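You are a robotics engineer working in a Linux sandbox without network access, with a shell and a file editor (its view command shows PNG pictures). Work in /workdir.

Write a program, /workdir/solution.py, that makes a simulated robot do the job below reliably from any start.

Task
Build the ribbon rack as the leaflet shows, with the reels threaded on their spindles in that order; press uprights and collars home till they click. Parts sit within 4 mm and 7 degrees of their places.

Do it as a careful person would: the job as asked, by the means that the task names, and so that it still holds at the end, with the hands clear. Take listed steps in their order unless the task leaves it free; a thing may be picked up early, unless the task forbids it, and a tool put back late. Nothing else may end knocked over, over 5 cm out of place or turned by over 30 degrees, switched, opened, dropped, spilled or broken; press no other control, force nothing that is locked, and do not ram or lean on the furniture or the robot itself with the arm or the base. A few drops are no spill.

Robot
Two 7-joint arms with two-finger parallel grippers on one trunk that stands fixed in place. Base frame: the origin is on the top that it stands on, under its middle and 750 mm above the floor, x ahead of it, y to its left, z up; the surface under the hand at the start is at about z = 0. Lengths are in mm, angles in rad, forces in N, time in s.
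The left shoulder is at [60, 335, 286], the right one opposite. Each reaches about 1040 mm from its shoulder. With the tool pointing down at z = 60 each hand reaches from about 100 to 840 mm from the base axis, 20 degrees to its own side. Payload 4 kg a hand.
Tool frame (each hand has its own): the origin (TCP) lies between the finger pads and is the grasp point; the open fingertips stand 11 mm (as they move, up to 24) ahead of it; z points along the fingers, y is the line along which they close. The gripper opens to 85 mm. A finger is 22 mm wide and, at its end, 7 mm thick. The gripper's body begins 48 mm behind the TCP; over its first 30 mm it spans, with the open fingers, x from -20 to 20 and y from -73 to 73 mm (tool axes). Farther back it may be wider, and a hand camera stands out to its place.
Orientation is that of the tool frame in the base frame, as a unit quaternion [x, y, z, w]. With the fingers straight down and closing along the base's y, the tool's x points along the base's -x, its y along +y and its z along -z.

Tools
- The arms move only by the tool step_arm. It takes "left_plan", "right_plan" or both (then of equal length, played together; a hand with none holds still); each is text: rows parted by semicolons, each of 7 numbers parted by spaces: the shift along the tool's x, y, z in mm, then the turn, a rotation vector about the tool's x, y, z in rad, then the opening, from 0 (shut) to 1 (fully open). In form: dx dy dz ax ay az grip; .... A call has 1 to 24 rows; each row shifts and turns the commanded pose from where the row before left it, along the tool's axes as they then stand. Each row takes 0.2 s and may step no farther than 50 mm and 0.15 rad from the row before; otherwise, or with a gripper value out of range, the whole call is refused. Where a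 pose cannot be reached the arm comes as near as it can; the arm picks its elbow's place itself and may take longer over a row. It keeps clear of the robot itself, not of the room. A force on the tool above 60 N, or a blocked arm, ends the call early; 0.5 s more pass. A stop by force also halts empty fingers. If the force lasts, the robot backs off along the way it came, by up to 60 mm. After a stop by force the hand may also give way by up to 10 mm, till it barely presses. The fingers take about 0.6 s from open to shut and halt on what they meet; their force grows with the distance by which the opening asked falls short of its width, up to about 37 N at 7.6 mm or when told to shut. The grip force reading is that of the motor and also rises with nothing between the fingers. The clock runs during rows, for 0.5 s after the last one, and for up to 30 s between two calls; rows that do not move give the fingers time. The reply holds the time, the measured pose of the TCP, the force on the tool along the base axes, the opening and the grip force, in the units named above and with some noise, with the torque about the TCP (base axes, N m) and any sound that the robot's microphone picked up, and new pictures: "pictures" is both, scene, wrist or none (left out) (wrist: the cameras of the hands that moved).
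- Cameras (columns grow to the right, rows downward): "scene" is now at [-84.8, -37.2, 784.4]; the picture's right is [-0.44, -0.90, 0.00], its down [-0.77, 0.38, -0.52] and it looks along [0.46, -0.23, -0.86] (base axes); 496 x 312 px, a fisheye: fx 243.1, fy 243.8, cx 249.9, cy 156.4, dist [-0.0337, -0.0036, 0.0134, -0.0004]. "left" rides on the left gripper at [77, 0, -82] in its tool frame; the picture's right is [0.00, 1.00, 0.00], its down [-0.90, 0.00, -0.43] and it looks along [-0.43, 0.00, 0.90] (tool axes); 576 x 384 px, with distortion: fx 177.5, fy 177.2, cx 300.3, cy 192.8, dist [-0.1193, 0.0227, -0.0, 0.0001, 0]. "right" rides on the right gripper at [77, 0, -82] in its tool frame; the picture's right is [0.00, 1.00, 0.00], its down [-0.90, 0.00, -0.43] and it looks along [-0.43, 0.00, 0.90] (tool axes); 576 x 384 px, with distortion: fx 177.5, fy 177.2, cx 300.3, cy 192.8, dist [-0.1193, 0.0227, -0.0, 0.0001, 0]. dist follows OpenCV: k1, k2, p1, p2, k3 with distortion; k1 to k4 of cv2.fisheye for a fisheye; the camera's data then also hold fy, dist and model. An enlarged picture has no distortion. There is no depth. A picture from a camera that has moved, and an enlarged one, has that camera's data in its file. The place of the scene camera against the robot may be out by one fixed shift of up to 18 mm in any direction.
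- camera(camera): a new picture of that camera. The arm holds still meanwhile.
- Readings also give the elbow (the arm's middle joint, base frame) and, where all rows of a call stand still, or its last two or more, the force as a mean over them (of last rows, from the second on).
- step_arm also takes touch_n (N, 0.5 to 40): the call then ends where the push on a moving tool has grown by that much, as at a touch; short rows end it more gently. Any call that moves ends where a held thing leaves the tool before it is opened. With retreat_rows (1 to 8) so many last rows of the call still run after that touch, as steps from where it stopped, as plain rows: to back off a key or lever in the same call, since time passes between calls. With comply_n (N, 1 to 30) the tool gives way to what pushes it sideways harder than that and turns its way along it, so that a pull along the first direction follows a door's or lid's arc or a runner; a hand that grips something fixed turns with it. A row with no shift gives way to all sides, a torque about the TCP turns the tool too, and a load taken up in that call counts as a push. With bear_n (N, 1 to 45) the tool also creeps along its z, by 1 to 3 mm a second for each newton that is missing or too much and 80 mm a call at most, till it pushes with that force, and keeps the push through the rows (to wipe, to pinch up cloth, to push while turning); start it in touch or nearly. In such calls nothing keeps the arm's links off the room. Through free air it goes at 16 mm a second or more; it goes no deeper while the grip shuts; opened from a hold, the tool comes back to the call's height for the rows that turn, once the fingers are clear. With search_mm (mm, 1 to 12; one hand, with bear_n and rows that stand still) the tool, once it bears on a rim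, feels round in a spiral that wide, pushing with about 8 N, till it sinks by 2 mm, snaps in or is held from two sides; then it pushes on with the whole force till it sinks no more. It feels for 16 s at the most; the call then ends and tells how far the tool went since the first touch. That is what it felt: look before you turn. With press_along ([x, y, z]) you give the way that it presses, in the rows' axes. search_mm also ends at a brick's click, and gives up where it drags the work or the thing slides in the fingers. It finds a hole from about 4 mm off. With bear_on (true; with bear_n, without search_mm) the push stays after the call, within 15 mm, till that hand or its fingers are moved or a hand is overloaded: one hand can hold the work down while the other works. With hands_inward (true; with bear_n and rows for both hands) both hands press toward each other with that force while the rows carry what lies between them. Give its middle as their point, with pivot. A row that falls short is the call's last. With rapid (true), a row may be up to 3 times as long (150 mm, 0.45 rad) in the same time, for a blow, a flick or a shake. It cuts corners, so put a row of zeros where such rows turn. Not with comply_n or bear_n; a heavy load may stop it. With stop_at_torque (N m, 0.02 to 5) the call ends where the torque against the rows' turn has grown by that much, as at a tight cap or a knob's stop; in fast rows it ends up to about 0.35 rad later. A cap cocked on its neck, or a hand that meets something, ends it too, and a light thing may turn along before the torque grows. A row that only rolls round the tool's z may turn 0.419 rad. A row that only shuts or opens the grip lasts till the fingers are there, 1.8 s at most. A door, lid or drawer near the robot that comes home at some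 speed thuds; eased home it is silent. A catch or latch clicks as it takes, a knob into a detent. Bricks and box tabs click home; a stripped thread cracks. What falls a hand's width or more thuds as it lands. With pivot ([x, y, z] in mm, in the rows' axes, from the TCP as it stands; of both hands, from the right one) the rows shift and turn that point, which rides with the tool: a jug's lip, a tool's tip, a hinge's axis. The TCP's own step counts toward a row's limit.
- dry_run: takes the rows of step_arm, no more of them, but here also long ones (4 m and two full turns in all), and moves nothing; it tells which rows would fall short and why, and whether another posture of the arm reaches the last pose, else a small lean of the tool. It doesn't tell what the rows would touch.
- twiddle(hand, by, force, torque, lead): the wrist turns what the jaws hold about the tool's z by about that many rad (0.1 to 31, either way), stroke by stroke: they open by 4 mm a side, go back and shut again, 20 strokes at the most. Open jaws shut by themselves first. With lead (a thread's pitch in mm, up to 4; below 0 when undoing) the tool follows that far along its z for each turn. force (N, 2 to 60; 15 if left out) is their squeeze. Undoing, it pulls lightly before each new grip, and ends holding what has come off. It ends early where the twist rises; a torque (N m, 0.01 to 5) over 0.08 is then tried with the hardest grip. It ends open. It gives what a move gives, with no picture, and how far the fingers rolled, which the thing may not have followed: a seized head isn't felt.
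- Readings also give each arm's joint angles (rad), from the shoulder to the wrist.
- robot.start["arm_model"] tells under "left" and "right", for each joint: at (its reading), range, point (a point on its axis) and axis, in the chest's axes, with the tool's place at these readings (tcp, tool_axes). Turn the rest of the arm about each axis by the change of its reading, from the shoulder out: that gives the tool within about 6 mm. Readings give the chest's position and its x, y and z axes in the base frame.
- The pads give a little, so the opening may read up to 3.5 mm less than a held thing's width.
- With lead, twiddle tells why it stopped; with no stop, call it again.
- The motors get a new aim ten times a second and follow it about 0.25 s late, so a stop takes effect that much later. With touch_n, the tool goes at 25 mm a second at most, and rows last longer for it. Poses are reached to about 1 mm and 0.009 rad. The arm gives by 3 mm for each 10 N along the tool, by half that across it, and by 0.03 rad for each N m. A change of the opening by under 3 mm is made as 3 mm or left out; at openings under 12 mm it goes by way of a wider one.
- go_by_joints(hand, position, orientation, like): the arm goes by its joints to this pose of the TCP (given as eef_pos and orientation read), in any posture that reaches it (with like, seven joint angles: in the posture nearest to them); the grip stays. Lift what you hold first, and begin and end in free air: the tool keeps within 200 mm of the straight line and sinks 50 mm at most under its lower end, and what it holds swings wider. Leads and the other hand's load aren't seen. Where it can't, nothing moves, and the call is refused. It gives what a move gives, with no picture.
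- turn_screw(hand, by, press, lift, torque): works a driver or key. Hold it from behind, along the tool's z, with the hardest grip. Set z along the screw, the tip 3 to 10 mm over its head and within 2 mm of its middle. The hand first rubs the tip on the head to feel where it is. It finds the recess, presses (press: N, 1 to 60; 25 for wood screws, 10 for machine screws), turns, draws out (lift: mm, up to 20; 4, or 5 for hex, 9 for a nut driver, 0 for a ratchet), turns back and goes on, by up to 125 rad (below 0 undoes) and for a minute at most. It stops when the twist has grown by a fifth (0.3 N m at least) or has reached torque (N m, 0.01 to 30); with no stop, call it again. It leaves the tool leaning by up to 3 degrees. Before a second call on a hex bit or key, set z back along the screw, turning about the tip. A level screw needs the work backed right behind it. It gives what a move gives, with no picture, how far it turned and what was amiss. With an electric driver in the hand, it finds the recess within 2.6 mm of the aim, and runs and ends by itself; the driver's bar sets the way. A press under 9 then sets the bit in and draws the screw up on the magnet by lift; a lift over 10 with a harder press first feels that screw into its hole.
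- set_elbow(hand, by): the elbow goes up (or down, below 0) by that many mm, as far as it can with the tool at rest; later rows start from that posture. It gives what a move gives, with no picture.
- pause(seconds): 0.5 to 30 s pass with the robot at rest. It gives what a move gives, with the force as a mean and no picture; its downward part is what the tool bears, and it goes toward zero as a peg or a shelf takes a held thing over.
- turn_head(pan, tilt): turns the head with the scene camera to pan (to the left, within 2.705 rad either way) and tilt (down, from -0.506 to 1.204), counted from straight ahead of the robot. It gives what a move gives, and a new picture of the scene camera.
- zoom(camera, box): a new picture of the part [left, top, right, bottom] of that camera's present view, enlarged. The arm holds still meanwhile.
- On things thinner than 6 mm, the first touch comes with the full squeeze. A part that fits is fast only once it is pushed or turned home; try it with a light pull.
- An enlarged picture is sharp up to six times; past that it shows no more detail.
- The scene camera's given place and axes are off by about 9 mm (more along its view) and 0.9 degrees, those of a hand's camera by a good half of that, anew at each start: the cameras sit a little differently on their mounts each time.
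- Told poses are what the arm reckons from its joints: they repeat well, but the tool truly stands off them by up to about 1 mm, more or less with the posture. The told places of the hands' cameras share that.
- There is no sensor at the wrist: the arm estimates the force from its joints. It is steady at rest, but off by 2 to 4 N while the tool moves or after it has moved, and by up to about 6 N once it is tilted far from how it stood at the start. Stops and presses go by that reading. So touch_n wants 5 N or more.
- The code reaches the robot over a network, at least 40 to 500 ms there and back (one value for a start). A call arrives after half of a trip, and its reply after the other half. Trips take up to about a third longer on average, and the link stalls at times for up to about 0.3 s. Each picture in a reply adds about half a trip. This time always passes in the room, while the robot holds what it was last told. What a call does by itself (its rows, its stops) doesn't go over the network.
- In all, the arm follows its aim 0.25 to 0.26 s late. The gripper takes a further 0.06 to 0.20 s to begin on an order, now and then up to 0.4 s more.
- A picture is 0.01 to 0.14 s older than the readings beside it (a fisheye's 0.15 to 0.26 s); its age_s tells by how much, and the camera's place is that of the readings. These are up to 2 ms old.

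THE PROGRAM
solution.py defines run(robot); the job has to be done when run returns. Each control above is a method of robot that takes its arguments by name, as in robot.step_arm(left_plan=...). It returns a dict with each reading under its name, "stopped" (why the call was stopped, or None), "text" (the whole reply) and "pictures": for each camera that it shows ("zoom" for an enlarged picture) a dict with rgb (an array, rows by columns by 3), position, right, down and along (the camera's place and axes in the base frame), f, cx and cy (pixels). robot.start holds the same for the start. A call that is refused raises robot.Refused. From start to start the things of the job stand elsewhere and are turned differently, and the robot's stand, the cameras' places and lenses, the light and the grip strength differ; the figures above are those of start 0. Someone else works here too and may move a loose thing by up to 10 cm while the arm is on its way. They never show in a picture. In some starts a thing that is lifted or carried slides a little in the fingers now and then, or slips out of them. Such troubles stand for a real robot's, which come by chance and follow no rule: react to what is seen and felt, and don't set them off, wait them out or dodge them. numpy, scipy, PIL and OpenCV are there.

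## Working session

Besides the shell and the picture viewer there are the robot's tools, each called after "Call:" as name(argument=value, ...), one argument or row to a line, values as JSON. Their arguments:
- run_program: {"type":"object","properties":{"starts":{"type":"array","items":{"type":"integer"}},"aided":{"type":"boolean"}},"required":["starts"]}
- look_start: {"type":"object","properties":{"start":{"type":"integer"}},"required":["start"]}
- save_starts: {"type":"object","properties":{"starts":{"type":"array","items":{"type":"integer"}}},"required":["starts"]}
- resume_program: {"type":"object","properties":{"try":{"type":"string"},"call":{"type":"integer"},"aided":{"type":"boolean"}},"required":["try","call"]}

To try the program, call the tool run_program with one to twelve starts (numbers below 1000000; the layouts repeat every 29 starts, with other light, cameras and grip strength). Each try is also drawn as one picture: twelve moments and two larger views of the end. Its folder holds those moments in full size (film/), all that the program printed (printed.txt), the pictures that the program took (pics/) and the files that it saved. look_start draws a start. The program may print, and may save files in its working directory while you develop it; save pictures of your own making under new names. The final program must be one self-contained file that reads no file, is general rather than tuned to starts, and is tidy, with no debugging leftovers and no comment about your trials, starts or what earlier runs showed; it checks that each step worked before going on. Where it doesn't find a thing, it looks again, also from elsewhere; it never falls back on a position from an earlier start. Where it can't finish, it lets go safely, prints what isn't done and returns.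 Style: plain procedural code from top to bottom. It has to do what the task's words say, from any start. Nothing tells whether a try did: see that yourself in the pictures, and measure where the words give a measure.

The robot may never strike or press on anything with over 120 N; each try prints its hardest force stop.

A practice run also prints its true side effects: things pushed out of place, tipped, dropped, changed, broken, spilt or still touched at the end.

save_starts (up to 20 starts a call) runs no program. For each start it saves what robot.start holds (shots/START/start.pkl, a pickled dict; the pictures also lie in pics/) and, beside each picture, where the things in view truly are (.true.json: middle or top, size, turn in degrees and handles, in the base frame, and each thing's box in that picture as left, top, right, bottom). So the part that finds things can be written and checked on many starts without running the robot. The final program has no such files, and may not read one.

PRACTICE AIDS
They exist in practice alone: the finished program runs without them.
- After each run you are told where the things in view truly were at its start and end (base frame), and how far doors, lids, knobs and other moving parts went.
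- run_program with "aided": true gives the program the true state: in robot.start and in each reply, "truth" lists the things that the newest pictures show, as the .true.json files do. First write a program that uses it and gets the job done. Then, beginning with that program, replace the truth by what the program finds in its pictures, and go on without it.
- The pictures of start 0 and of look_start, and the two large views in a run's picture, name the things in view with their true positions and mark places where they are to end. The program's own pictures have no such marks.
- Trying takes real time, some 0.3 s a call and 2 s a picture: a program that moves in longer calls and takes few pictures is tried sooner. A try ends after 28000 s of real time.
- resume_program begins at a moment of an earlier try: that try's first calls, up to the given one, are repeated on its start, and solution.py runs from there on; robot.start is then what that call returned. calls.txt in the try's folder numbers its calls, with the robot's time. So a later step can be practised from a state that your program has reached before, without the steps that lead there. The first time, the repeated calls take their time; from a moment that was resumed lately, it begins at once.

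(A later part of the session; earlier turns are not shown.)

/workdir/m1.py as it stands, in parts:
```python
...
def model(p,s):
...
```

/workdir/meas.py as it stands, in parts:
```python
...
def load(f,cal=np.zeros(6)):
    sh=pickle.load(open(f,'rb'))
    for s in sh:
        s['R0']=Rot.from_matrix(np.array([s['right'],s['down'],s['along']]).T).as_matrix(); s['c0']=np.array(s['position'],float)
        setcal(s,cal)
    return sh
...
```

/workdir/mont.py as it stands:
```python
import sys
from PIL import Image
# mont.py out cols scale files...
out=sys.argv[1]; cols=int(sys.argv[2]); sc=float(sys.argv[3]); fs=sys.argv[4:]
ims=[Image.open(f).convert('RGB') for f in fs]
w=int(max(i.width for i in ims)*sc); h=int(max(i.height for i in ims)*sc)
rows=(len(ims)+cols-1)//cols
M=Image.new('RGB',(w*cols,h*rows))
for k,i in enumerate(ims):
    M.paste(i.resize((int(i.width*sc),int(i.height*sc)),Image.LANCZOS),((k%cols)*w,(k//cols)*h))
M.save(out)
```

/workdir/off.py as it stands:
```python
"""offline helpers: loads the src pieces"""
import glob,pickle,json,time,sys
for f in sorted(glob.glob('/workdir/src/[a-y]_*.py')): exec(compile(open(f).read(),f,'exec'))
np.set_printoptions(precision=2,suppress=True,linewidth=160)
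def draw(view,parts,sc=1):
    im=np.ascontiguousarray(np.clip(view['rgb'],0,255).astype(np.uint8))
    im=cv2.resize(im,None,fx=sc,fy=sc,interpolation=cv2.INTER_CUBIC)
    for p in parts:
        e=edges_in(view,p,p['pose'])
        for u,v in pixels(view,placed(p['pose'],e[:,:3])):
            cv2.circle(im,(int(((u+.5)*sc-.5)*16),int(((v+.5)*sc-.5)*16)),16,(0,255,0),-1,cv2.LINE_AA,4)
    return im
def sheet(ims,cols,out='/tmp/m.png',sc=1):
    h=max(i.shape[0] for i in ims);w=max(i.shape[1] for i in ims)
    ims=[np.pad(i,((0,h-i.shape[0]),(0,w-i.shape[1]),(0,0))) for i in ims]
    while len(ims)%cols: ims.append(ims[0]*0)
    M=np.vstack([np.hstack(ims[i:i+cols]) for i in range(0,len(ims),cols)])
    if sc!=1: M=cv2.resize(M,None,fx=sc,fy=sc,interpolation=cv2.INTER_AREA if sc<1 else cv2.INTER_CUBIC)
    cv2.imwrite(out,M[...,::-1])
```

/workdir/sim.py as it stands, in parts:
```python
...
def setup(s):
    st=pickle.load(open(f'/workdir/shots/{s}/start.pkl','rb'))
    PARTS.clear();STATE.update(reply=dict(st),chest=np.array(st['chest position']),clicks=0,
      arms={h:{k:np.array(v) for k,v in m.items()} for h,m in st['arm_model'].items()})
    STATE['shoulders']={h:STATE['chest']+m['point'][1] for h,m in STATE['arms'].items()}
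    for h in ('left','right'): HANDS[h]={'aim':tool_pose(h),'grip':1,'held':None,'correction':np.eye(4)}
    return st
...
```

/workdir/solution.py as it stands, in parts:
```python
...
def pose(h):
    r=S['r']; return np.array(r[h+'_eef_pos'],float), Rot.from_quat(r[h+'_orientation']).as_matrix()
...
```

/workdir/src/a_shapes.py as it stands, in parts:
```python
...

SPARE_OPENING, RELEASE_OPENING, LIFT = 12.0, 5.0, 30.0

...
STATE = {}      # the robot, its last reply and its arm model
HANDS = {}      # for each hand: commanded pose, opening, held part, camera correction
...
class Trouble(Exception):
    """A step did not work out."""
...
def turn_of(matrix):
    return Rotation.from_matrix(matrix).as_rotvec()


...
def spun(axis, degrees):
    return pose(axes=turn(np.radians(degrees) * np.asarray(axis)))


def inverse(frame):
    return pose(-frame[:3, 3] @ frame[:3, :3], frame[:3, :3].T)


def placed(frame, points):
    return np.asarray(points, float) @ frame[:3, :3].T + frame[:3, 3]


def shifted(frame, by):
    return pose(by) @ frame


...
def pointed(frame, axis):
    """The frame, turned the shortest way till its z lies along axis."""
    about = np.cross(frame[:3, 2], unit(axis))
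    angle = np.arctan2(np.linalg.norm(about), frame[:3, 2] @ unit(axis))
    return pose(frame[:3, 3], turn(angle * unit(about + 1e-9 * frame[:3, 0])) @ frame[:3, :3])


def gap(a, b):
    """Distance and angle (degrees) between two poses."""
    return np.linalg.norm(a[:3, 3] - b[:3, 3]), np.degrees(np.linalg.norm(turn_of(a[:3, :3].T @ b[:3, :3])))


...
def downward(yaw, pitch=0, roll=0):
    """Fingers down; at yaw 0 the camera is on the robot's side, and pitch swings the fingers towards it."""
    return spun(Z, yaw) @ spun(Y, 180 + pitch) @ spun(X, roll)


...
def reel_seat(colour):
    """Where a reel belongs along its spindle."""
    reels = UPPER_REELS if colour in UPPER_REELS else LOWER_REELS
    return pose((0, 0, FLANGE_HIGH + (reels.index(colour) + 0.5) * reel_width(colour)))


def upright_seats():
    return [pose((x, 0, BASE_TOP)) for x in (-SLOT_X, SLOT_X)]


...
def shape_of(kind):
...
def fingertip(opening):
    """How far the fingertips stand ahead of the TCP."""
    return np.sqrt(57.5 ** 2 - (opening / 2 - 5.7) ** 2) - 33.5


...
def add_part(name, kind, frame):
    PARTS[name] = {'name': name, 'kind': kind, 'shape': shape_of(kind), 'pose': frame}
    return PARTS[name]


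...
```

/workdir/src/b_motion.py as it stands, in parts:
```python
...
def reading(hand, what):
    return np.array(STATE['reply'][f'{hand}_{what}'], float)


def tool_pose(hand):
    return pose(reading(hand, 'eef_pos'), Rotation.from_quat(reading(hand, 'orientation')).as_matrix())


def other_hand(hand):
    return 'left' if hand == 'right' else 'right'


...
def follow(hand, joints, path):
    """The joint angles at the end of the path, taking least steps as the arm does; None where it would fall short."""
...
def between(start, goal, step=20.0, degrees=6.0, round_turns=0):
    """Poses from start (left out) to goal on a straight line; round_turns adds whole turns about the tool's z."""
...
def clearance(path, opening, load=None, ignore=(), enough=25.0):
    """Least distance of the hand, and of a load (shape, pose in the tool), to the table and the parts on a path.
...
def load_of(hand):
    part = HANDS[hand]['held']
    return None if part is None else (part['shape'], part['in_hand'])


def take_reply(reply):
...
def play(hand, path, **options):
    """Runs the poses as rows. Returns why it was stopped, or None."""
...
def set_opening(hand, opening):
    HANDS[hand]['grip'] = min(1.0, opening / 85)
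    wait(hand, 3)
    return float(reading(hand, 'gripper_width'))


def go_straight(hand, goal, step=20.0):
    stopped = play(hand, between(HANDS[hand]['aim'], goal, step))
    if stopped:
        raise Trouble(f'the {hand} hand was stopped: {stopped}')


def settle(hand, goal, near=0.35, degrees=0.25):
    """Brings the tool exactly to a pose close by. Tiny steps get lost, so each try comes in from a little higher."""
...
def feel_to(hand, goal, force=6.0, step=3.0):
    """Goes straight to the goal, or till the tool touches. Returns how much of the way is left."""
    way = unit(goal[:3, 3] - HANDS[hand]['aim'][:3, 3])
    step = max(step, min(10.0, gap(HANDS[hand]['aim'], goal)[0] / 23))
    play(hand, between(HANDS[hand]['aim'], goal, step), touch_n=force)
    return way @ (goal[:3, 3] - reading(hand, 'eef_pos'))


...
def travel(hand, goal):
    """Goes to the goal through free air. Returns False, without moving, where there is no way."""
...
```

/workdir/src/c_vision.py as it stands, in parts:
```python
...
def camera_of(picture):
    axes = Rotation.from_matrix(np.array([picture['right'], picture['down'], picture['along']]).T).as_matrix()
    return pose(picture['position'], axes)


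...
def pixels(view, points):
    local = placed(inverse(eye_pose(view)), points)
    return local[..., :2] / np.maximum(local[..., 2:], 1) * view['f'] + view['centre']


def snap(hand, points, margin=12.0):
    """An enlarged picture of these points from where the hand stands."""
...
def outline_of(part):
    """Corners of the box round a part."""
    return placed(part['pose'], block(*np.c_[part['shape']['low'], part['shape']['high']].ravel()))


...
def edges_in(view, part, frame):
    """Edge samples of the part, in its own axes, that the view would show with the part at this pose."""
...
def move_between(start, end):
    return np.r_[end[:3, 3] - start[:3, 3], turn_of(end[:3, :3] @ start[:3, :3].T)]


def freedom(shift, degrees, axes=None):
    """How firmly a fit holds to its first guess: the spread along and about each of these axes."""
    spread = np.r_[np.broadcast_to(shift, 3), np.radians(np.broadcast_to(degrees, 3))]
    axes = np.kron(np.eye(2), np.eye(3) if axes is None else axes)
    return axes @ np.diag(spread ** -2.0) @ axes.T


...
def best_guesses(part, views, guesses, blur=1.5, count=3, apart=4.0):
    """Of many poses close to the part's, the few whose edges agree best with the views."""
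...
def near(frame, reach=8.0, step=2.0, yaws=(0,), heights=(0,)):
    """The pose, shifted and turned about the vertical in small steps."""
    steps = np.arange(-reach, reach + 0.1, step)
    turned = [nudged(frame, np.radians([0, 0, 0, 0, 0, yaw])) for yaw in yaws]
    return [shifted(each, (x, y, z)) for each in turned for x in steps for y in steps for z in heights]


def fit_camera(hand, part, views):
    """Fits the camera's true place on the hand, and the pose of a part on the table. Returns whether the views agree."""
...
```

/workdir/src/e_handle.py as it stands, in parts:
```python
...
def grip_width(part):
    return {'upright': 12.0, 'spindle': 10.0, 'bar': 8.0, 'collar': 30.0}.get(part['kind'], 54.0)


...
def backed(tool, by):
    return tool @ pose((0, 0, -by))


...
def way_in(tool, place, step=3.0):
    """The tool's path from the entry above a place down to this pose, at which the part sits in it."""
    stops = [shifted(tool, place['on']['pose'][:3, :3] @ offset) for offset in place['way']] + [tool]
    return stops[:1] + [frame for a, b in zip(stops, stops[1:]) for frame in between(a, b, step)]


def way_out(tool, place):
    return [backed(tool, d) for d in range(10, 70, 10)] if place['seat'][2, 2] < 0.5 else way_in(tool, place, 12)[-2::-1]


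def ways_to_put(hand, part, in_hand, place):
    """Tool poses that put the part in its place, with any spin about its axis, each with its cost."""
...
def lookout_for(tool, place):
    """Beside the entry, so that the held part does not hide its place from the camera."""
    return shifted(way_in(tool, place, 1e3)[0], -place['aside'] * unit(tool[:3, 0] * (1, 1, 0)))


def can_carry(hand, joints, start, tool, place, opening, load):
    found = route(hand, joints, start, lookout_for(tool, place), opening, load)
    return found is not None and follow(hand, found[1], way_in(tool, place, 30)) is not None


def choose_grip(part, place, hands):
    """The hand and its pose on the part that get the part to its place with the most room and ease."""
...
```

```bash
cd /workdir && cat > src/d_look.py <<'E'
# ---------------------------------------------------------------- looking

def lookout(point, distance, yaw, slant=0.0, pitch=0.0):
    """The tool's pose at which the camera sees the point at this distance, slant degrees towards the fingers."""
    frame, slant = downward(yaw, pitch), np.radians(slant)
    return shifted(frame, point - placed(frame, (77 - distance * np.sin(slant), 0, distance * np.cos(slant) - 82)))


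def calibrate(hand):
    """Looks at the base from all round to learn how the camera truly sits on the hand."""
    base, side = PARTS['base'], 1 if hand == 'left' else -1
    middle, views = placed(base['pose'], (0, 0, BASE_TOP)), []
    for yaw, distance, slant in ((0, 330, 8), (0, 215, 8), (90, 235, 8), (180, 215, 8), (180, 330, 8), (250, 280, 8),
                                 (135, 290, 0), (45, 290, 0), (90, 350, 0), (215, 350, 0)):
        goal = lookout(middle, distance, side * yaw, slant)
        if clearance([goal], 85) > 18 and travel(hand, goal):
            views.append(snap(hand, outline_of(base), 14))
            if len(views) >= 6 and fit_camera(hand, base, views):
                return
    if not fit_camera(hand, base, views):
        raise Trouble(f'the {hand} camera does not see the base well')


def firmness_of(part):
    if part['kind'] in ('base', 'rack', 'tray', 'mat', 'leaflet'):
        return freedom((20, 20, 0.5), (0.15, 0.15, 10))
    return freedom((10, 10, 1), (2, 2, 5))


def check_part(part, view, reach=8.0):
    """Fits a resting part anew, close to where it is thought to be. Returns whether the view shows it there."""
    guesses = best_guesses(part, [view], near(part['pose'], reach, yaws=(-2, 0, 2)))
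    frame, share = best_fit(part, [view], firmness_of(part), [part['pose']] + guesses)
    if share > 0.7:
        move_part(part, frame)
    return share > 0.7


def move_part(part, frame):
    """Gives the part a new pose, and takes along what rests in it."""
    for other in PARTS.values():
        if other.get('on') is part:
            move_part(other, frame @ inverse(part['pose']) @ other['pose'])
    part['pose'] = frame


def check_held(hand):
    """Measures how the part lies in the fingers. Returns whether it is there."""
    part, tool = HANDS[hand]['held'], tool_pose(hand)
    if abs(reading(hand, 'gripper_width') + 1.5 - grip_width(part)) > 4:
        return False
    view = snap(hand, outline_of(part), 6)
    pad = pose((0, 0, fingertip(grip_width(part)) - 10))
    slips = [tool @ pad @ pose((x, 0, z)) @ spun(Y, angle) @ inverse(pad) @ part['in_hand']
             for x in range(-10, 11, 2) for z in range(-6, 13, 2) for angle in range(-24, 25, 3)]
    guesses = [part['pose']] + best_guesses(part, [view], slips, blur=1.0, apart=3)
    frame, share = best_fit(part, [view], freedom((4, 0.7, 4), (0.6, 5, 0.6), tool[:3, :3]), guesses, 2.0)
    if share > 0.6:
        part['pose'], part['in_hand'] = frame, inverse(tool) @ frame
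    return share > 0.6
E
cat > src/f_steps.py <<'E'
# ---------------------------------------------------------------- taking and putting

def park(hand):
    side = 1 if hand == 'left' else -1
    goal = shifted(downward(side * 70), (250, side * 520, 360))
    if gap(HANDS[hand]['aim'], goal)[0] > 5 and not travel(hand, goal):
        raise Trouble(f'the {hand} hand finds no way aside')


def pick_up(part, place, hands):
    """Takes the part so that it can go to its place. Returns the hand."""
    hand, grip, _ = choose_grip(part, place, hands)
    width = grip_width(part)
    park(other_hand(hand))
    set_opening(hand, width + SPARE_OPENING)
    if not travel(hand, backed(part['pose'] @ grip, 70)):
        raise Trouble(f"no way to the {part['name']}")
    if not check_part(part, snap(hand, outline_of(part))):
        raise Trouble(f"the {part['name']} is not where it was")
    tool = part['pose'] @ grip
    go_straight(hand, backed(tool, 35))
    if feel_to(hand, tool) > 1.5:
        go_straight(hand, backed(tool, 70))
        raise Trouble(f"something is in the way of the {part['name']}")
    if abs(set_opening(hand, 0) + 1.5 - width) > 4:
        set_opening(hand, width + SPARE_OPENING)
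        go_straight(hand, backed(tool, 70))
        raise Trouble(f"the fingers missed the {part['name']}")
    HANDS[hand]['held'] = part
    part.update(hand=hand, in_hand=grip_inverse(grip), on=None)
    go_straight(hand, shifted(tool, LIFT * Z), 6)
    return hand


def grip_inverse(grip):
    return inverse(grip)


def let_go(hand, on):
    part = HANDS[hand]['held']
    set_opening(hand, grip_width(part) + RELEASE_OPENING)
    HANDS[hand]['held'] = None
    del part['hand']
    part['on'] = on


def line_up(hand, place):
    """Carries the held part to the entry of its place and measures both. Returns the tool's pose with the part home."""
    part, width = HANDS[hand]['held'], grip_width(HANDS[hand]['held'])
    ways = ways_to_put(hand, part, part['in_hand'], place)
    for _, tool in sorted(ways, key=lambda way: way[0] + gap(HANDS[hand]['aim'], way[1])[1] / 90):
        if can_carry(hand, reading(hand, 'joint angles'), HANDS[hand]['aim'], tool, place, width, load_of(hand)):
            break
    else:
        raise Trouble(f"no way to carry the {part['name']}")
    seat = inverse(place['on']['pose']) @ tool @ part['in_hand']
    travel(hand, lookout_for(tool, place))
    if not check_held(hand):
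        raise Trouble(f"the {part['name']} is not in the fingers")
    if not check_part(place['on'], snap(hand, outline_of(place['on']))):
        raise Trouble(f"the {place['on']['name']} is not where it was")
    return place['on']['pose'] @ seat @ inverse(part['in_hand'])


def press(hand):
    """Pushes down harder and harder till it clicks. Returns whether it did."""
    start, clicks = HANDS[hand]['aim'], STATE['clicks']
    for depth in range(5, 45, 4):
        deep = shifted(start, -depth * Z)
        if play(hand, between(HANDS[hand]['aim'], deep, 2.5) + [deep]) or STATE['clicks'] > clicks:
            break
        if reading(hand, 'wrist_force')[2] > 48:
            break
    height = reading(hand, 'eef_pos')[2]
    go_straight(hand, shifted(start, (height - start[2, 3]) * Z), 6)
    return STATE['clicks'] > clicks


def put(part, place, hands):
    hand = pick_up(part, place, hands)
    tool = line_up(hand, place)
    path = way_in(tool, place)
    go_straight(hand, path[0])
    settle(hand, path[0])
    play(hand, path[1:], touch_n=6)
    left = reading(hand, 'eef_pos')[2] - tool[2, 3]
    print(part['name'], 'left', left)
    if place['click']:
        print('click', press(hand), reading(hand, 'eef_pos')[2] - tool[2, 3])
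    let_go(hand, place['on'])
    part['pose'] = place['on']['pose'] @ place['seat']
    play(hand, way_out(HANDS[hand]['aim'], place))


def place_on(on, seat, way, aside=0, click=False):
    return {'on': on, 'seat': seat, 'way': way, 'aside': aside, 'click': click}


def join(name, kind, members):
    """From now on these parts count as one, which lies as the first of them does."""
    first = members[0]
    for member in members:
        del PARTS[member['name']]
    add_part(name, kind, first['pose'])['on'] = first.get('on')
    return PARTS[name]


def set_uprights():
    for i, seat in enumerate(upright_seats()[::-1]):
        put(PARTS[f'upright {i + 1}'], place_on(PARTS['base'], seat, [(0, 0, 22)], click=True), ('right', 'left'))
    join('rack', 'rack', [PARTS[name] for name in ('base', 'upright 1', 'upright 2')])


def stand_spindle(spindle):
    tray = PARTS['tray']
    seat = pose((*STAND_HOLES[0], STAND_TOP - FLANGE_LOW))
    if gap(spindle['pose'], tray['pose'] @ seat)[0] > 6:
        put(spindle, place_on(tray, seat, [(0, 0, 26)]), ('right', 'left'))


def load_spindle(spindle, reels, collar, name):
    for colour in reels:
        seat = reel_seat(colour)
        put(PARTS[colour], place_on(spindle, seat, [(0, 0, SPINDLE_TIP + 21 - seat[2, 3])], aside=55), ('left', 'right'))
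    put(collar, place_on(spindle, pose((0, 0, SHOULDER + 5)), [(0, 0, 34)], aside=40, click=True), ('right', 'left'))
    return join(name, name, [spindle, collar] + [PARTS[colour] for colour in reels])


def begin(robot):
    start = robot.start
    STATE.update(robot=robot, reply=start, chest=np.array(start['chest position']), clicks=0,
                 arms={hand: {key: np.array(value) for key, value in model.items()} for hand, model in start['arm_model'].items()})
    STATE['shoulders'] = {hand: STATE['chest'] + model['point'][1] for hand, model in STATE['arms'].items()}
    for hand in ('left', 'right'):
        lens = start['pictures'][hand]
        HANDS[hand] = {'aim': tool_pose(hand), 'grip': 1.0, 'held': None, 'lens': lens, 'correction': np.eye(4),
                       'mount': inverse(tool_pose(hand)) @ camera_of(lens)}
E
cat > src/z_dev.py <<'E'


# ================================================================ development only
import pickle, time, traceback, os
np.set_printoptions(precision=1, suppress=True, linewidth=200)
LOG = []; SHEET = []; VIEWS = []; CALLS = [0]
def log(*a): LOG.append(f"[{CALLS[0]} t{STATE['reply']['t']}] " + ' '.join(str(x) for x in a))
class Counting:
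    def __init__(s, r): s.r = r; s.start = r.start; s.Refused = r.Refused
    def __getattr__(s, n):
        def f(**k):
            CALLS[0] += 1; r = getattr(s.r, n)(**k)
            if 'left_eef_pos' in r:
                h = k.get('hand') or ('left' if 'left_plan' in k else 'right')
                snd = [l for l in r['text'].split('\n') if not l.startswith(('t:', 'left', 'right', 'chest', 'head'))]
                LOG.append(f"  {CALLS[0]} {n} {h} {k.get(h+'_plan','').count(';')+1}r {({a:b for a,b in k.items() if 'plan' not in a and a!='hand'}) or ''} t{r['t']} p{r[h+'_eef_pos']} e{np.array(r[h+'_eef_pos'])-HANDS[h]['aim'][:3,3]} F{r[h+'_wrist_force']} w{r[h+'_gripper_width']} q{np.array(r[h+'_joint angles'])} {' '.join(snd)[:170]}")
            return r
        return f
def draw(view, part, frame, text):
    im = np.ascontiguousarray(np.clip(view['rgb'], 0, 255).astype(np.uint8))
    for u, v in pixels(view, placed(frame, edges_in(view, part, frame)[:, :3])): cv2.circle(im, (int(u * 16), int(v * 16)), 14, (0, 255, 0), -1, cv2.LINE_AA, 4)
    cv2.putText(im, text, (3, 15), 0, 0.5, (0, 255, 255), 1)
    return im
_best_fit = best_fit
def best_fit(part, views, firm, guesses, reach=3.0):
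    frame, share = _best_fit(part, views, firm, guesses, reach)
    m = move_between(part['pose'], frame)
    text = f"{len(SHEET)} c{CALLS[0]} {part['name']} {share:.2f} d{m[:3]} r{np.degrees(m[3:])}"
    log('fit', text, 'at', frame[:3, 3])
    SHEET.append(cv2.imencode('.jpg', draw(views[-1], part, frame, text)[..., ::-1], [1, 88])[1])
    return frame, share
def checkpoint(name):
    keep = {'PARTS': {n: {k: (v['name'] if k == 'on' and v else v) for k, v in p.items() if k != 'shape'} for n, p in PARTS.items()},
            'HANDS': {h: {k: v for k, v in s.items() if k != 'held'} for h, s in HANDS.items()}, 'arms': STATE['arms'], 'shoulders': STATE['shoulders'], 'chest': STATE['chest'], 'calls': CALLS[0]}
    pickle.dump(keep, open(f'cp_{name}.pkl', 'wb')); log('checkpoint', name); print('cp', name, CALLS[0], 't', STATE['reply']['t'], 'cpu', round(time.process_time()))
def restore(robot, keep):
    STATE.update(robot=robot, reply=robot.start, clicks=0, arms=keep['arms'], shoulders=keep['shoulders'], chest=keep['chest']); CALLS[0] = keep['calls']
    for h, s in keep['HANDS'].items(): HANDS[h] = dict(s, held=None)
    for n, p in keep['PARTS'].items(): PARTS[n] = dict(p, shape=shape_of(p['kind']))
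    for p in PARTS.values():
        if p.get('on'): p['on'] = PARTS.get(p['on'])
def run(robot):
    robot = Counting(robot)
    try:
        if KEEP: restore(robot, pickle.loads(__import__('zlib').decompress(__import__('base64').b64decode(KEEP))))
        else: begin(robot)
        dev()
    except Exception:
        print(traceback.format_exc()[-900:]); print('\n'.join(LOG[-3:]))
    finally:
        open('log.txt', 'w').write('\n'.join(LOG)); pickle.dump(SHEET, open('sheet.pkl', 'wb'))
        if VIEWS: pickle.dump(VIEWS, open('views.pkl', 'wb'))
E
cat > mk.py <<'E'
import sys,glob,base64,zlib,pickle
# mk.py devfile [checkpoint.pkl]
s='\n\n'.join(open(f).read() for f in sorted(glob.glob('src/[a-z]_*.py')))
keep=''
if len(sys.argv)>2:
    k=pickle.load(open(sys.argv[2],'rb'))
    for h in k['HANDS'].values(): h['lens']=dict(h['lens'],rgb=h['lens']['rgb']*0)
    keep=base64.b64encode(zlib.compress(pickle.dumps(k))).decode(); print('resume at call',k['calls'])
open('solution.py','w').write(s+f'\nKEEP={keep!r}\n'+open(sys.argv[1]).read())
compile(open('solution.py').read(),'s','exec')
E
cat > sh.py <<'E'
import sys,pickle,cv2,numpy as np,glob
# sh.py run cols scale idx
S=pickle.load(open(glob.glob(f'runs/{sys.argv[1]}*')[0]+'/sheet.pkl','rb'));cols=int(sys.argv[2]);sc=float(sys.argv[3])
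idx=eval(sys.argv[4]) if len(sys.argv)>4 else range(len(S))
ims=[cv2.resize(cv2.imdecode(S[i],1),(int(576*sc),int(384*sc)),interpolation=cv2.INTER_AREA if sc<1 else cv2.INTER_CUBIC) for i in idx if i<len(S)]
while len(ims)%cols: ims.append(ims[0]*0)
cv2.imwrite('/tmp/m.png',np.vstack([np.hstack(ims[i:i+cols]) for i in range(0,len(ims),cols)]));print(len(S))
E
cat > dev0.py <<'E'
def seed0():
    add_part('base','base',pose((455,-42,0))@spun(Z,103))
    tray=add_part('tray','tray',pose((540,-310,0))@spun(Z,90))
    add_part('mat','mat',pose((540,210,0)))
    add_part('leaflet','leaflet',pose((330,-30,0))@spun(Z,90))
    for i,(x,y) in enumerate(HOLDER_SLOTS): add_part(f'upright {i+1}','upright',tray['pose']@pose((x,y,21)))['on']=tray
    add_part('spindle 2','spindle',tray['pose']@pose((95,60,9)))['on']=tray
    add_part('spindle 1','spindle',pointed(pose((521.1,-229.5,26.1)),np.array([30.07,-48.47,-5.43])))
    add_part('bar','bar',tray['pose']@pose((0,-110,24))@spun(Y,90))
    add_part('collar 1','collar',pose((608,-401,13)));add_part('collar 2','collar',pose((548,-215,13)))
    for n,p in dict(red=(454,210,18),green=(454,296,18),yellow=(540,124,18),orange=(626,296,18),blue=(658,217,18),purple=(422,124,20.5),teal=(540,210,20.5),pink=(540,296,20.5),white=(664,16,12.5)).items(): add_part(n,n,pose(p))
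E
cat dev0.py - > dev.py <<'E'
def dev():
    seed0()
    park('right');calibrate('left');park('left');calibrate('right')
    for h in HANDS: print(h,HANDS[h]['correction'][:3,3],turn_of(HANDS[h]['correction'][:3,:3])*1000)
    checkpoint('cal')
    set_uprights()
    checkpoint('up')
E
python3 mk.py dev.py
```

```text
(no output)
```

Call:
run_program(
  starts=[0],
)

```text
start 0: the program ran to its end; ended at 55 s after 23 calls; force stops 0; side effects: none; picture: runs/010_start0/film.png
truly, at the start (base frame, mm): ribbon rack base middle [455.0, -42.0, 12.0], turned 103.0 degrees; reel spindle middle [561.0, -292.0, 19.0], turned 32.0 degrees; narrow ribbon reel middle [454.0, 210.0, 18.0], turned 90.0 degrees; narrow ribbon reel middle [626.0, 296.0, 18.0], turned 90.0 degrees; narrow ribbon reel middle [540.0, 124.0, 18.0], turned 90.0 degrees; narrow ribbon reel middle [454.0, 296.0, 18.0], turned 90.0 degrees; narrow ribbon reel middle [658.0, 217.0, 18.0], turned 83.0 degrees; reel spindle middle [480.0, -215.0, 84.0], turned 90.0 degrees; wide ribbon reel middle [422.0, 124.0, 21.0], turned 167.0 degrees; wide ribbon reel middle [540.0, 296.0, 21.0], turned 90.0 degrees; wide ribbon reel middle [664.0, 16.0, 13.0], turned 145.0 degrees; wide ribbon reel middle [540.0, 210.0, 21.0], turned 90.0 degrees; guide bar middle [650.0, -310.0, 24.0], turned 90.0 degrees; rack upright middle [483.0, -405.0, 69.0], turned 90.0 degrees; rack upright middle [483.0, -345.0, 69.0], turned 90.0 degrees; spindle collar middle [608.0, -401.0, 13.0], turned -90.0 degrees
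truly, at the end (base frame, mm): ribbon rack base middle [455.0, -42.0, 12.0], turned 103.0 degrees; reel spindle middle [561.0, -292.0, 19.0], turned 32.0 degrees; narrow ribbon reel middle [454.0, 210.0, 18.0], turned 90.0 degrees; narrow ribbon reel middle [626.0, 296.0, 18.0], turned 90.0 degrees; narrow ribbon reel middle [540.0, 124.0, 18.0], turned 90.0 degrees; narrow ribbon reel middle [454.0, 296.0, 18.0], turned 90.0 degrees; narrow ribbon reel middle [658.0, 217.0, 18.0], turned 83.0 degrees; reel spindle middle [480.0, -215.0, 84.0], turned 90.0 degrees; wide ribbon reel middle [422.0, 124.0, 21.0], turned 167.0 degrees; wide ribbon reel middle [540.0, 296.0, 21.0], turned 90.0 degrees; wide ribbon reel middle [664.0, 16.0, 13.0], turned 145.0 degrees; wide ribbon reel middle [540.0, 210.0, 21.0], turned 90.0 degrees; guide bar middle [650.0, -310.0, 24.0], turned 90.0 degrees; rack upright middle [483.0, -405.0, 69.0], turned 90.0 degrees; rack upright middle [483.0, -345.0, 69.0], turned 90.0 degrees; spindle collar middle [608.0, -401.0, 13.0], turned -90.0 degrees
Traceback (most recent call last):
  File "solution.py", line 1098, in run
    dev()
    ~~~^^
  File "solution.py", line 1119, in dev
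    park('right');calibrate('left');park('left');calibrate('right')
                                                 ~~~~~~~~~^^^^^^^^^
  File "solution.py", line 746, in calibrate
    raise Trouble(f'the {hand} camera does not see the base well')
<run_path>.Trouble: the right camera does not see the base well

  22 step_arm right 16r  t54.3 p[441.3, -5.5, 219.6] e[-0.4  0.5  0.3] F[0.6, -2.2, 0.6] w85.3 q[-1.8 -1.1 -1.4  1.4 -1.1  1.8 -1.1] 
[23 t54.3] fit 6 c23 base 0.99 d[4.8 0.8 7.3] r[ 0.4 -0.1  0.1] at [459.5 -41.    7.3]
[23 t54.3] fit 7 c23 base 0.98 d[-3.5 -3.7  7.2] r[-0.6 -0.2  0.1] at [451.1 -45.4   7.2]
```

```bash
cd /workdir && cut -c1-220 runs/010_start0/log.txt; wc -l solution.py
```

```text
  1 step_arm right 19r  t5.3 p[249.9, -520.8, 359.6] e[-0.1 -0.8 -0.4] F[1.6, -0.8, 0.3] w85.3 q[-1.8 -0.1 -0.9  1.8 -0.1  1.5  2.9] 
  2 step_arm left 12r  t8.5 p[485.6, -42.4, 268.6] e[-0.5 -0.4 -0.2] F[1.3, 0.3, -1.1] w85.3 q[ 0.5  0.7 -0.6  1.   0.4  1.5  2.2] 
  4 step_arm left 6r  t10.9 p[501.8, -42.2, 154.0] e[-0.3 -0.2 -0.9] F[0.6, 1.4, 1.0] w85.3 q[ 0.4  0.8 -0.6  1.2  0.4  1.2  2.2] 
  6 step_arm left 16r  t15.4 p[454.8, 2.3, 173.9] e[-0.2  0.  -0.8] F[2.4, 0.6, -0.4] w85.3 q[ 0.6  0.6 -0.2  1.5  0.1  1.1  0.8] 
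  8 step_arm left 16r  t19.8 p[408.1, -41.8, 154.6] e[ 0.2  0.2 -0.3] F[2.4, 0.0, 0.2] w85.3 q[ 0.9  0.6  0.2  1.5 -0.1  1.  -0.7] 
  10 step_arm left 6r  t22.2 p[424.8, -41.5, 269.3] e[0.9 0.5 0.5] F[0.5, -0.6, -0.8] w85.3 q[ 0.9  0.5  0.2  1.3 -0.1  1.3 -0.7] 
  12 step_arm left 12r  t25.8 p[442.7, -77.9, 219.3] e[ 0.7 -0.2  0. ] F[-0.3, 0.0, 0.0] w85.3 q[ 1.1  0.7  0.5  1.2 -0.3  1.3 -1.8] 
[13 t25.8] fit 0 c13 base 0.99 d[0.7 2.1 2.6] r[-0.  -0.3 -0.6] at [455.7 -39.9   2.6]
[13 t25.8] fit 1 c13 base 1.00 d[0.8 2.3 2.6] r[-0.5 -0.  -0.6] at [455.8 -39.7   2.6]
[13 t25.8] fit 2 c13 base 0.99 d[-2.7  1.2  2.1] r[-0.  -0.9 -0.7] at [452.3 -40.8   2.1]
[13 t25.8] fit 3 c13 base 1.00 d[-1.4 -1.9  2.3] r[ 0.1 -0.2 -0.6] at [453.6 -43.9   2.3]
[13 t25.8] fit 4 c13 base 1.00 d[-1.4 -1.2  1.8] r[ 0.1  0.7 -0.5] at [453.6 -43.2   1.8]
[13 t25.8] fit 5 c13 base 1.00 d[ 1.3 -1.4  2.2] r[ 0.   0.8 -0.7] at [456.3 -43.4   2.2]
  14 step_arm left 17r  t32.3 p[344.5, 230.6, 292.9] e[1.4 0.4 1.1] F[1.5, -0.8, 0.3] w85.3 q[ 0.7  0.   0.3  1.9 -0.   1.2  0.1] 
  15 step_arm left 16r  t36.3 p[251.7, 520.3, 360.7] e[1.7 0.3 0.7] F[2.0, -1.0, -0.2] w85.3 q[ 0.8 -0.5  1.   1.8  0.4  1.6  2.1] 
  16 step_arm left 1r  t37.5 p[251.7, 520.4, 360.7] e[1.7 0.4 0.7] F[1.5, -1.0, -0.1] w85.3 q[ 0.8 -0.5  1.   1.8  0.4  1.6  2.1] 
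  17 step_arm left 1r  t38.5 p[250.0, 520.4, 359.7] e[ 0.   0.4 -0.3] F[2.1, -1.2, 0.4] w85.3 q[ 0.8 -0.5  1.   1.8  0.4  1.6  2.1] 
  18 step_arm right 13r  t42.0 p[352.0, -303.5, 267.2] e[-0.3 -0.5 -0.2] F[0.1, -2.2, 1.0] w85.3 q[-1.8 -0.5 -1.3  2.  -0.5  1.3  2.4] 
  19 step_arm right 13r  t45.4 p[454.1, -85.8, 175.0] e[-0.6  0.2  0.3] F[-1.1, -2.0, 0.9] w85.3 q[-1.9 -0.9 -1.7  1.6 -0.9  1.4  1.9] 
  21 step_arm right 17r  t50.4 p[448.1, -47.1, 244.5] e[-0.3  0.4  0.2] F[0.1, 0.0, 0.2] w85.3 q[-1.8 -1.  -1.4  1.4 -1.   1.8  0.5] 
  22 step_arm right 16r  t54.3 p[441.3, -5.5, 219.6] e[-0.4  0.5  0.3] F[0.6, -2.2, 0.6] w85.3 q[-1.8 -1.1 -1.4  1.4 -1.1  1.8 -1.1] 
[23 t54.3] fit 6 c23 base 0.99 d[4.8 0.8 7.3] r[ 0.4 -0.1  0.1] at [459.5 -41.    7.3]
[23 t54.3] fit 7 c23 base 0.98 d[-3.5 -3.7  7.2] r[-0.6 -0.2  0.1] at [451.1 -45.4   7.2]
1123 solution.py
```

View /workdir/runs/010_start0/film.png

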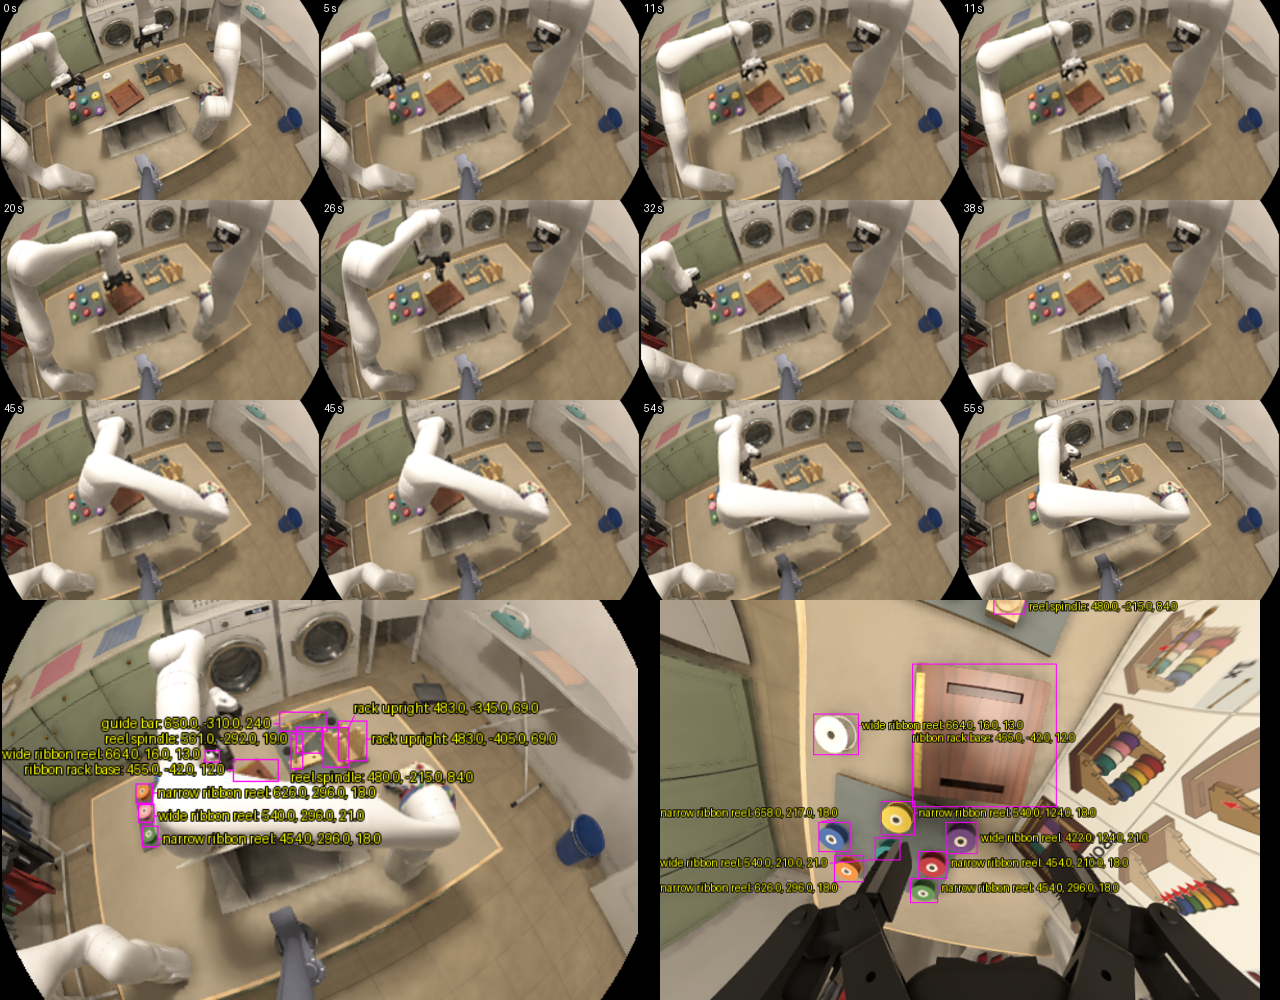

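```bash
cd /workdir && python3 - <<'E'
import pickle
for s in range(20):
    st=pickle.load(open(f'shots/{s}/start.pkl','rb'));print(s,st['left_eef_pos'],st['right_eef_pos'],st['left_orientation'],st['left_joint angles'],st['right_joint angles'],st['chest position'])
E
python3 mont.py /tmp/h.png 3 1.2 shots/{2,5,7,9,11,16}/pics/000_scene.png
```

```text
0 [425.9, 172.9, 250.6] [485.8, -244.0, 278.0] [0.0, 1.0, 0.001, 0.0] [-0.082, 0.342, -0.649, 1.712, 0.223, 1.164, 2.512] [-0.511, 0.585, -1.178, 1.531, 0.545, 1.393, 2.436] [0.1, 0.1, 285.7]
1 [430.6, 162.7, 323.6] [420.7, -186.3, 348.8] [0.001, 1.0, 0.0, 0.0] [-0.019, 0.29, -0.593, 1.517, 0.162, 1.384, 2.559] [-0.25, 0.271, -0.827, 1.501, 0.201, 1.456, 2.559] [0.2, -0.0, 285.7]
2 [424.1, 178.7, 338.0] [439.1, -136.5, 271.8] [0.0, 1.0, -0.001, 0.001] [-0.382, 0.38, -1.112, 1.508, 0.34, 1.463, 2.402] [0.026, 0.38, -0.628, 1.583, 0.232, 1.253, 2.449] [-0.0, 0.1, 285.7]
3 [421.8, 183.3, 345.4] [432.3, -156.6, 275.9] [0.0, 1.0, 0.0, 0.0] [-0.11, 0.244, -0.639, 1.506, 0.147, 1.44, 2.609] [-0.389, 0.815, -1.614, 1.611, 0.813, 1.576, 1.901] [-0.0, 0.0, 285.8]
4 [428.2, 166.8, 312.1] [434.9, -148.7, 305.2] [0.0, 1.0, 0.0, 0.0] [-0.173, 0.328, -0.803, 1.555, 0.239, 1.36, 2.487] [-0.063, 0.349, -0.716, 1.531, 0.232, 1.349, 2.468] [-0.0, 0.1, 285.9]
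5 [440.6, 131.1, 248.9] [428.9, -164.6, 258.1] [0.0, 1.0, 0.0, 0.0] [0.033, 0.415, -0.641, 1.618, 0.262, 1.196, 2.412] [-0.103, 0.36, -0.714, 1.679, 0.251, 1.196, 2.471] [-0.0, 0.0, 286.0]
6 [451.7, 84.9, 332.5] [469.9, -341.5, 287.6] [0.0, 1.0, 0.0, 0.0] [0.347, 0.386, -0.325, 1.316, 0.122, 1.459, 2.478] [0.864, 0.531, 1.405, 1.642, -0.529, 1.426, -2.543] [0.1, 0.1, 285.8]
7 [443.7, 119.2, 283.9] [471.7, -270.7, 334.9] [-0.001, 1.0, 0.0, 0.0] [0.103, 0.391, -0.576, 1.515, 0.216, 1.3, 2.438] [-0.637, 0.532, -1.293, 1.449, 0.51, 1.538, 2.508] [-0.1, 0.0, 285.9]
8 [445.2, 117.8, 295.8] [405.1, -217.5, 287.1] [0.0, 1.0, -0.001, 0.001] [0.065, 0.398, -0.646, 1.482, 0.244, 1.339, 2.414] [-0.586, 0.382, -1.227, 1.726, 0.375, 1.3, 2.424] [0.1, -0.2, 285.8]
9 [446.2, 110.8, 269.8] [396.8, -232.2, 329.1] [-0.001, 1.0, 0.001, 0.001] [0.122, 0.417, -0.579, 1.527, 0.237, 1.267, 2.407] [-0.447, 0.176, -0.857, 1.658, 0.136, 1.368, 2.712] [-0.2, -0.2, 285.9]
10 [433.0, 154.9, 351.7] [474.6, -264.5, 329.4] [-0.001, 1.0, 0.0, 0.0] [0.017, 0.29, -0.578, 1.422, 0.157, 1.475, 2.55] [-0.632, 0.602, -1.389, 1.45, 0.592, 1.569, 2.423] [-0.0, -0.0, 285.7]
11 [516.4, 355.3, 278.7] [444.4, -118.2, 266.9] [0.0, 1.0, 0.001, -0.001] [-0.764, 0.768, -1.401, 1.45, 0.756, 1.543, 2.539] [0.096, 0.41, -0.588, 1.552, 0.236, 1.253, 2.421] [-0.1, -0.0, 285.8]
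12 [431.2, 158.7, 275.5] [422.9, -180.9, 343.7] [0.0, 1.0, 0.0, 0.0] [0.014, 0.325, -0.56, 1.628, 0.18, 1.241, 2.532] [-0.347, 0.34, -1.026, 1.499, 0.29, 1.464, 2.457] [0.1, -0.0, 285.7]
13 [405.8, 216.6, 324.4] [485.0, -246.2, 275.4] [-0.001, 1.0, 0.0, 0.001] [-0.545, 0.293, -1.115, 1.632, 0.267, 1.384, 2.536] [-0.52, 0.586, -1.183, 1.539, 0.55, 1.388, 2.435] [-0.0, 0.0, 285.8]
14 [421.4, 184.3, 324.9] [428.2, -166.5, 279.0] [-0.001, 1.0, 0.0, 0.0] [0.04, 0.225, -0.429, 1.569, 0.094, 1.37, 2.662] [-0.154, 0.351, -0.778, 1.634, 0.257, 1.262, 2.468] [0.3, -0.0, 285.8]
15 [431.9, 158.4, 258.7] [490.5, -233.8, 247.7] [0.0, 1.0, 0.0, 0.0] [-0.051, 0.361, -0.66, 1.662, 0.236, 1.199, 2.478] [-0.415, 0.564, -1.014, 1.576, 0.494, 1.279, 2.47] [0.2, -0.2, 285.8]
16 [432.3, 157.4, 269.1] [402.0, -223.7, 282.9] [-0.001, 1.0, 0.0, 0.0] [-0.052, 0.354, -0.665, 1.635, 0.229, 1.23, 2.482] [-0.62, 0.375, -1.237, 1.749, 0.37, 1.283, 2.438] [-0.0, -0.1, 285.8]
17 [434.9, 148.3, 318.8] [493.7, -227.2, 289.9] [-0.001, 1.0, 0.0, -0.001] [0.143, 0.293, -0.412, 1.501, 0.117, 1.374, 2.576] [-0.44, 0.578, -1.133, 1.466, 0.524, 1.426, 2.438] [0.1, -0.1, 285.7]
18 [405.6, 215.9, 306.4] [425.1, -175.9, 324.9] [0.002, 1.0, 0.003, 0.001] [-0.586, 0.361, -1.23, 1.676, 0.354, 1.356, 2.443] [-0.202, 0.302, -0.806, 1.541, 0.22, 1.391, 2.52] [0.1, -0.2, 285.9]
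19 [415.8, 197.5, 282.4] [491.8, -231.6, 247.7] [-0.001, 1.0, 0.0, 0.001] [-0.103, 0.246, -0.572, 1.702, 0.141, 1.232, 2.637] [-0.414, 0.571, -1.025, 1.573, 0.503, 1.285, 2.457] [-0.1, 0.0, 285.7]
```

View /tmp/h.png

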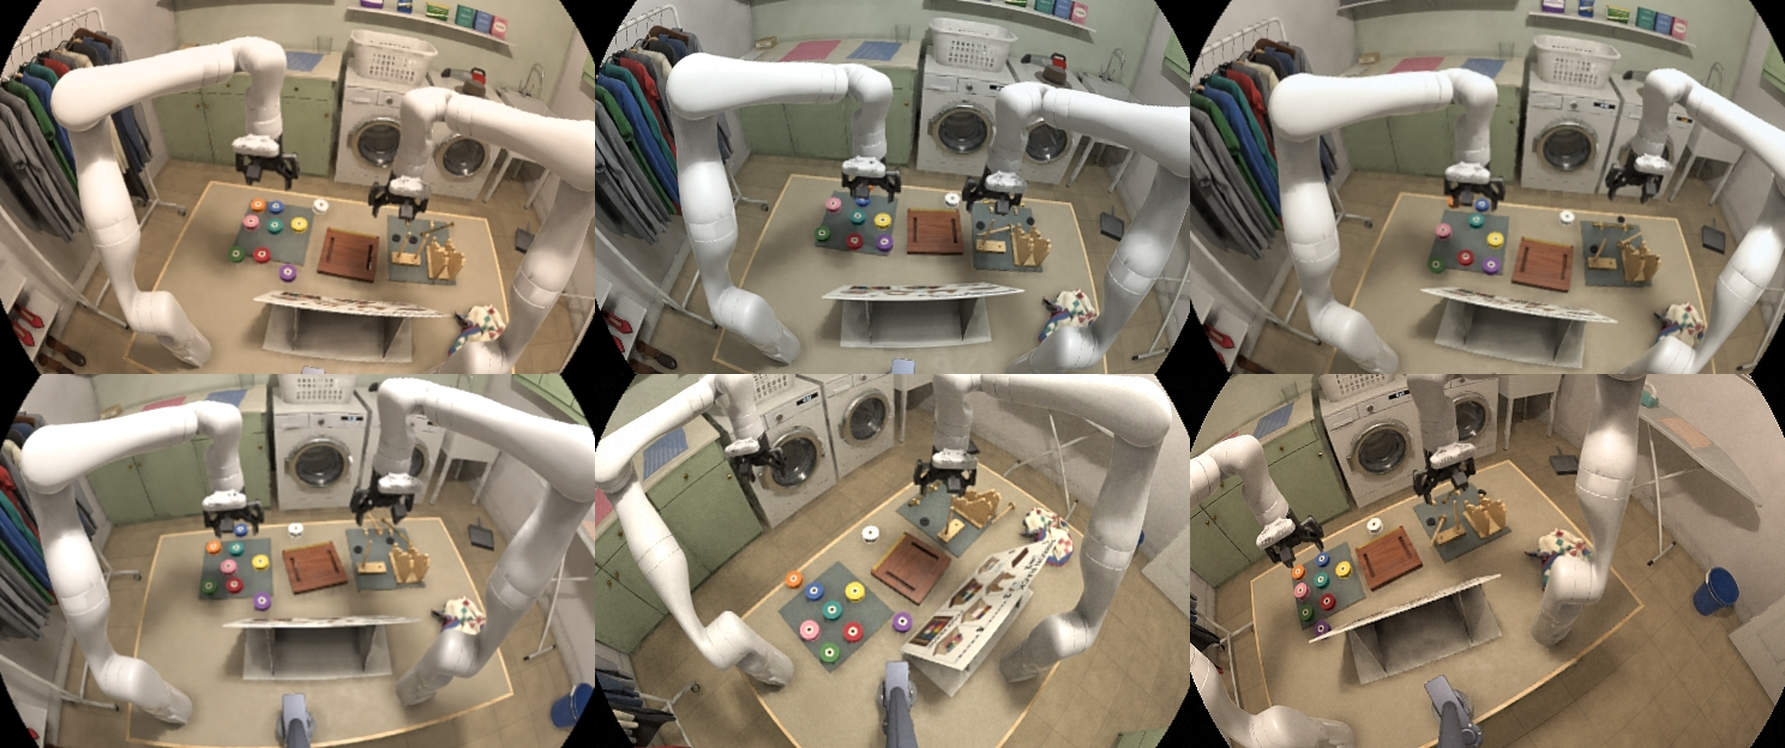

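```bash
cd /workdir && python3 - <<'E'
s=open('src/f_steps.py').read()
i=s.index('def park'); j=s.index('def pick_up')
s=s[:i]+'''def park(hand):
    """Takes the hand aside, and gives the arm its usual posture again: elbow up and a little out."""
    state, side = HANDS[hand], 1 if hand == 'left' else -1
    goal = shifted(downward(side * 90), (440, side * 520, HIGH))
    if gap(state['aim'], goal)[0] < 5:
        return
    upright = pointed(pose(goal[:3, 3], state['aim'][:3, :3]), -Z)
    if not travel(hand, goal) and not travel(hand, upright):
        play(hand, between(state['aim'], shifted(state['aim'], max(0, HIGH - state['aim'][2, 3]) * Z)))
    stopped = take_reply(STATE['robot'].go_by_joints(
        hand=hand, position=goal[:3, 3].tolist(), orientation=Rotation.from_matrix(goal[:3, :3]).as_quat().tolist(),
        like=[-1.15, 0.5, -0.85, 1.4, 0.38, 1.48, 1.75]))
    state['aim'] = tool_pose(hand) if stopped else goal
    if stopped:
        raise Trouble(f'the {hand} arm was stopped: {stopped}')


'''+s[j:]
open('src/f_steps.py','w').write(s)
s=open('src/a_shapes.py').read()
s=s.replace("SPARE_OPENING, RELEASE_OPENING, LIFT = 12.0, 5.0, 30.0","SPARE_OPENING, RELEASE_OPENING, LIFT, HIGH = 12.0, 5.0, 30.0, 345.0")
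open('src/a_shapes.py','w').write(s)
E
cat > t4.py <<'E'
import sys;sys.argv=sys.argv[:1]
exec(open('sim.py').read())
for s in (0,2,13):
  setup(s)
  for hand,side in (('left',1),('right',-1)):
    goal = shifted(downward(side * 90), (440, side * 520, HIGH))
    print(hand,follow(hand,reading(hand,'joint angles'),between(HANDS[hand]['aim'],goal)))
E
python3 t4.py
```

```text
left [-0.59  0.28 -0.17  1.41  0.05  1.45  1.99]
right [-1.03  0.38 -0.84  1.4   0.28  1.49  1.77]
left [-0.93  0.34 -0.67  1.4   0.21  1.47  1.84]
right [-0.57  0.28 -0.14  1.41  0.04  1.45  2.  ]
left [-0.92  0.34 -0.65  1.4   0.2   1.47  1.85]
right [-1.03  0.38 -0.84  1.4   0.28  1.49  1.77]
```

```bash
cd /workdir && python3 mk.py dev.py
```

```text
(no output)
```

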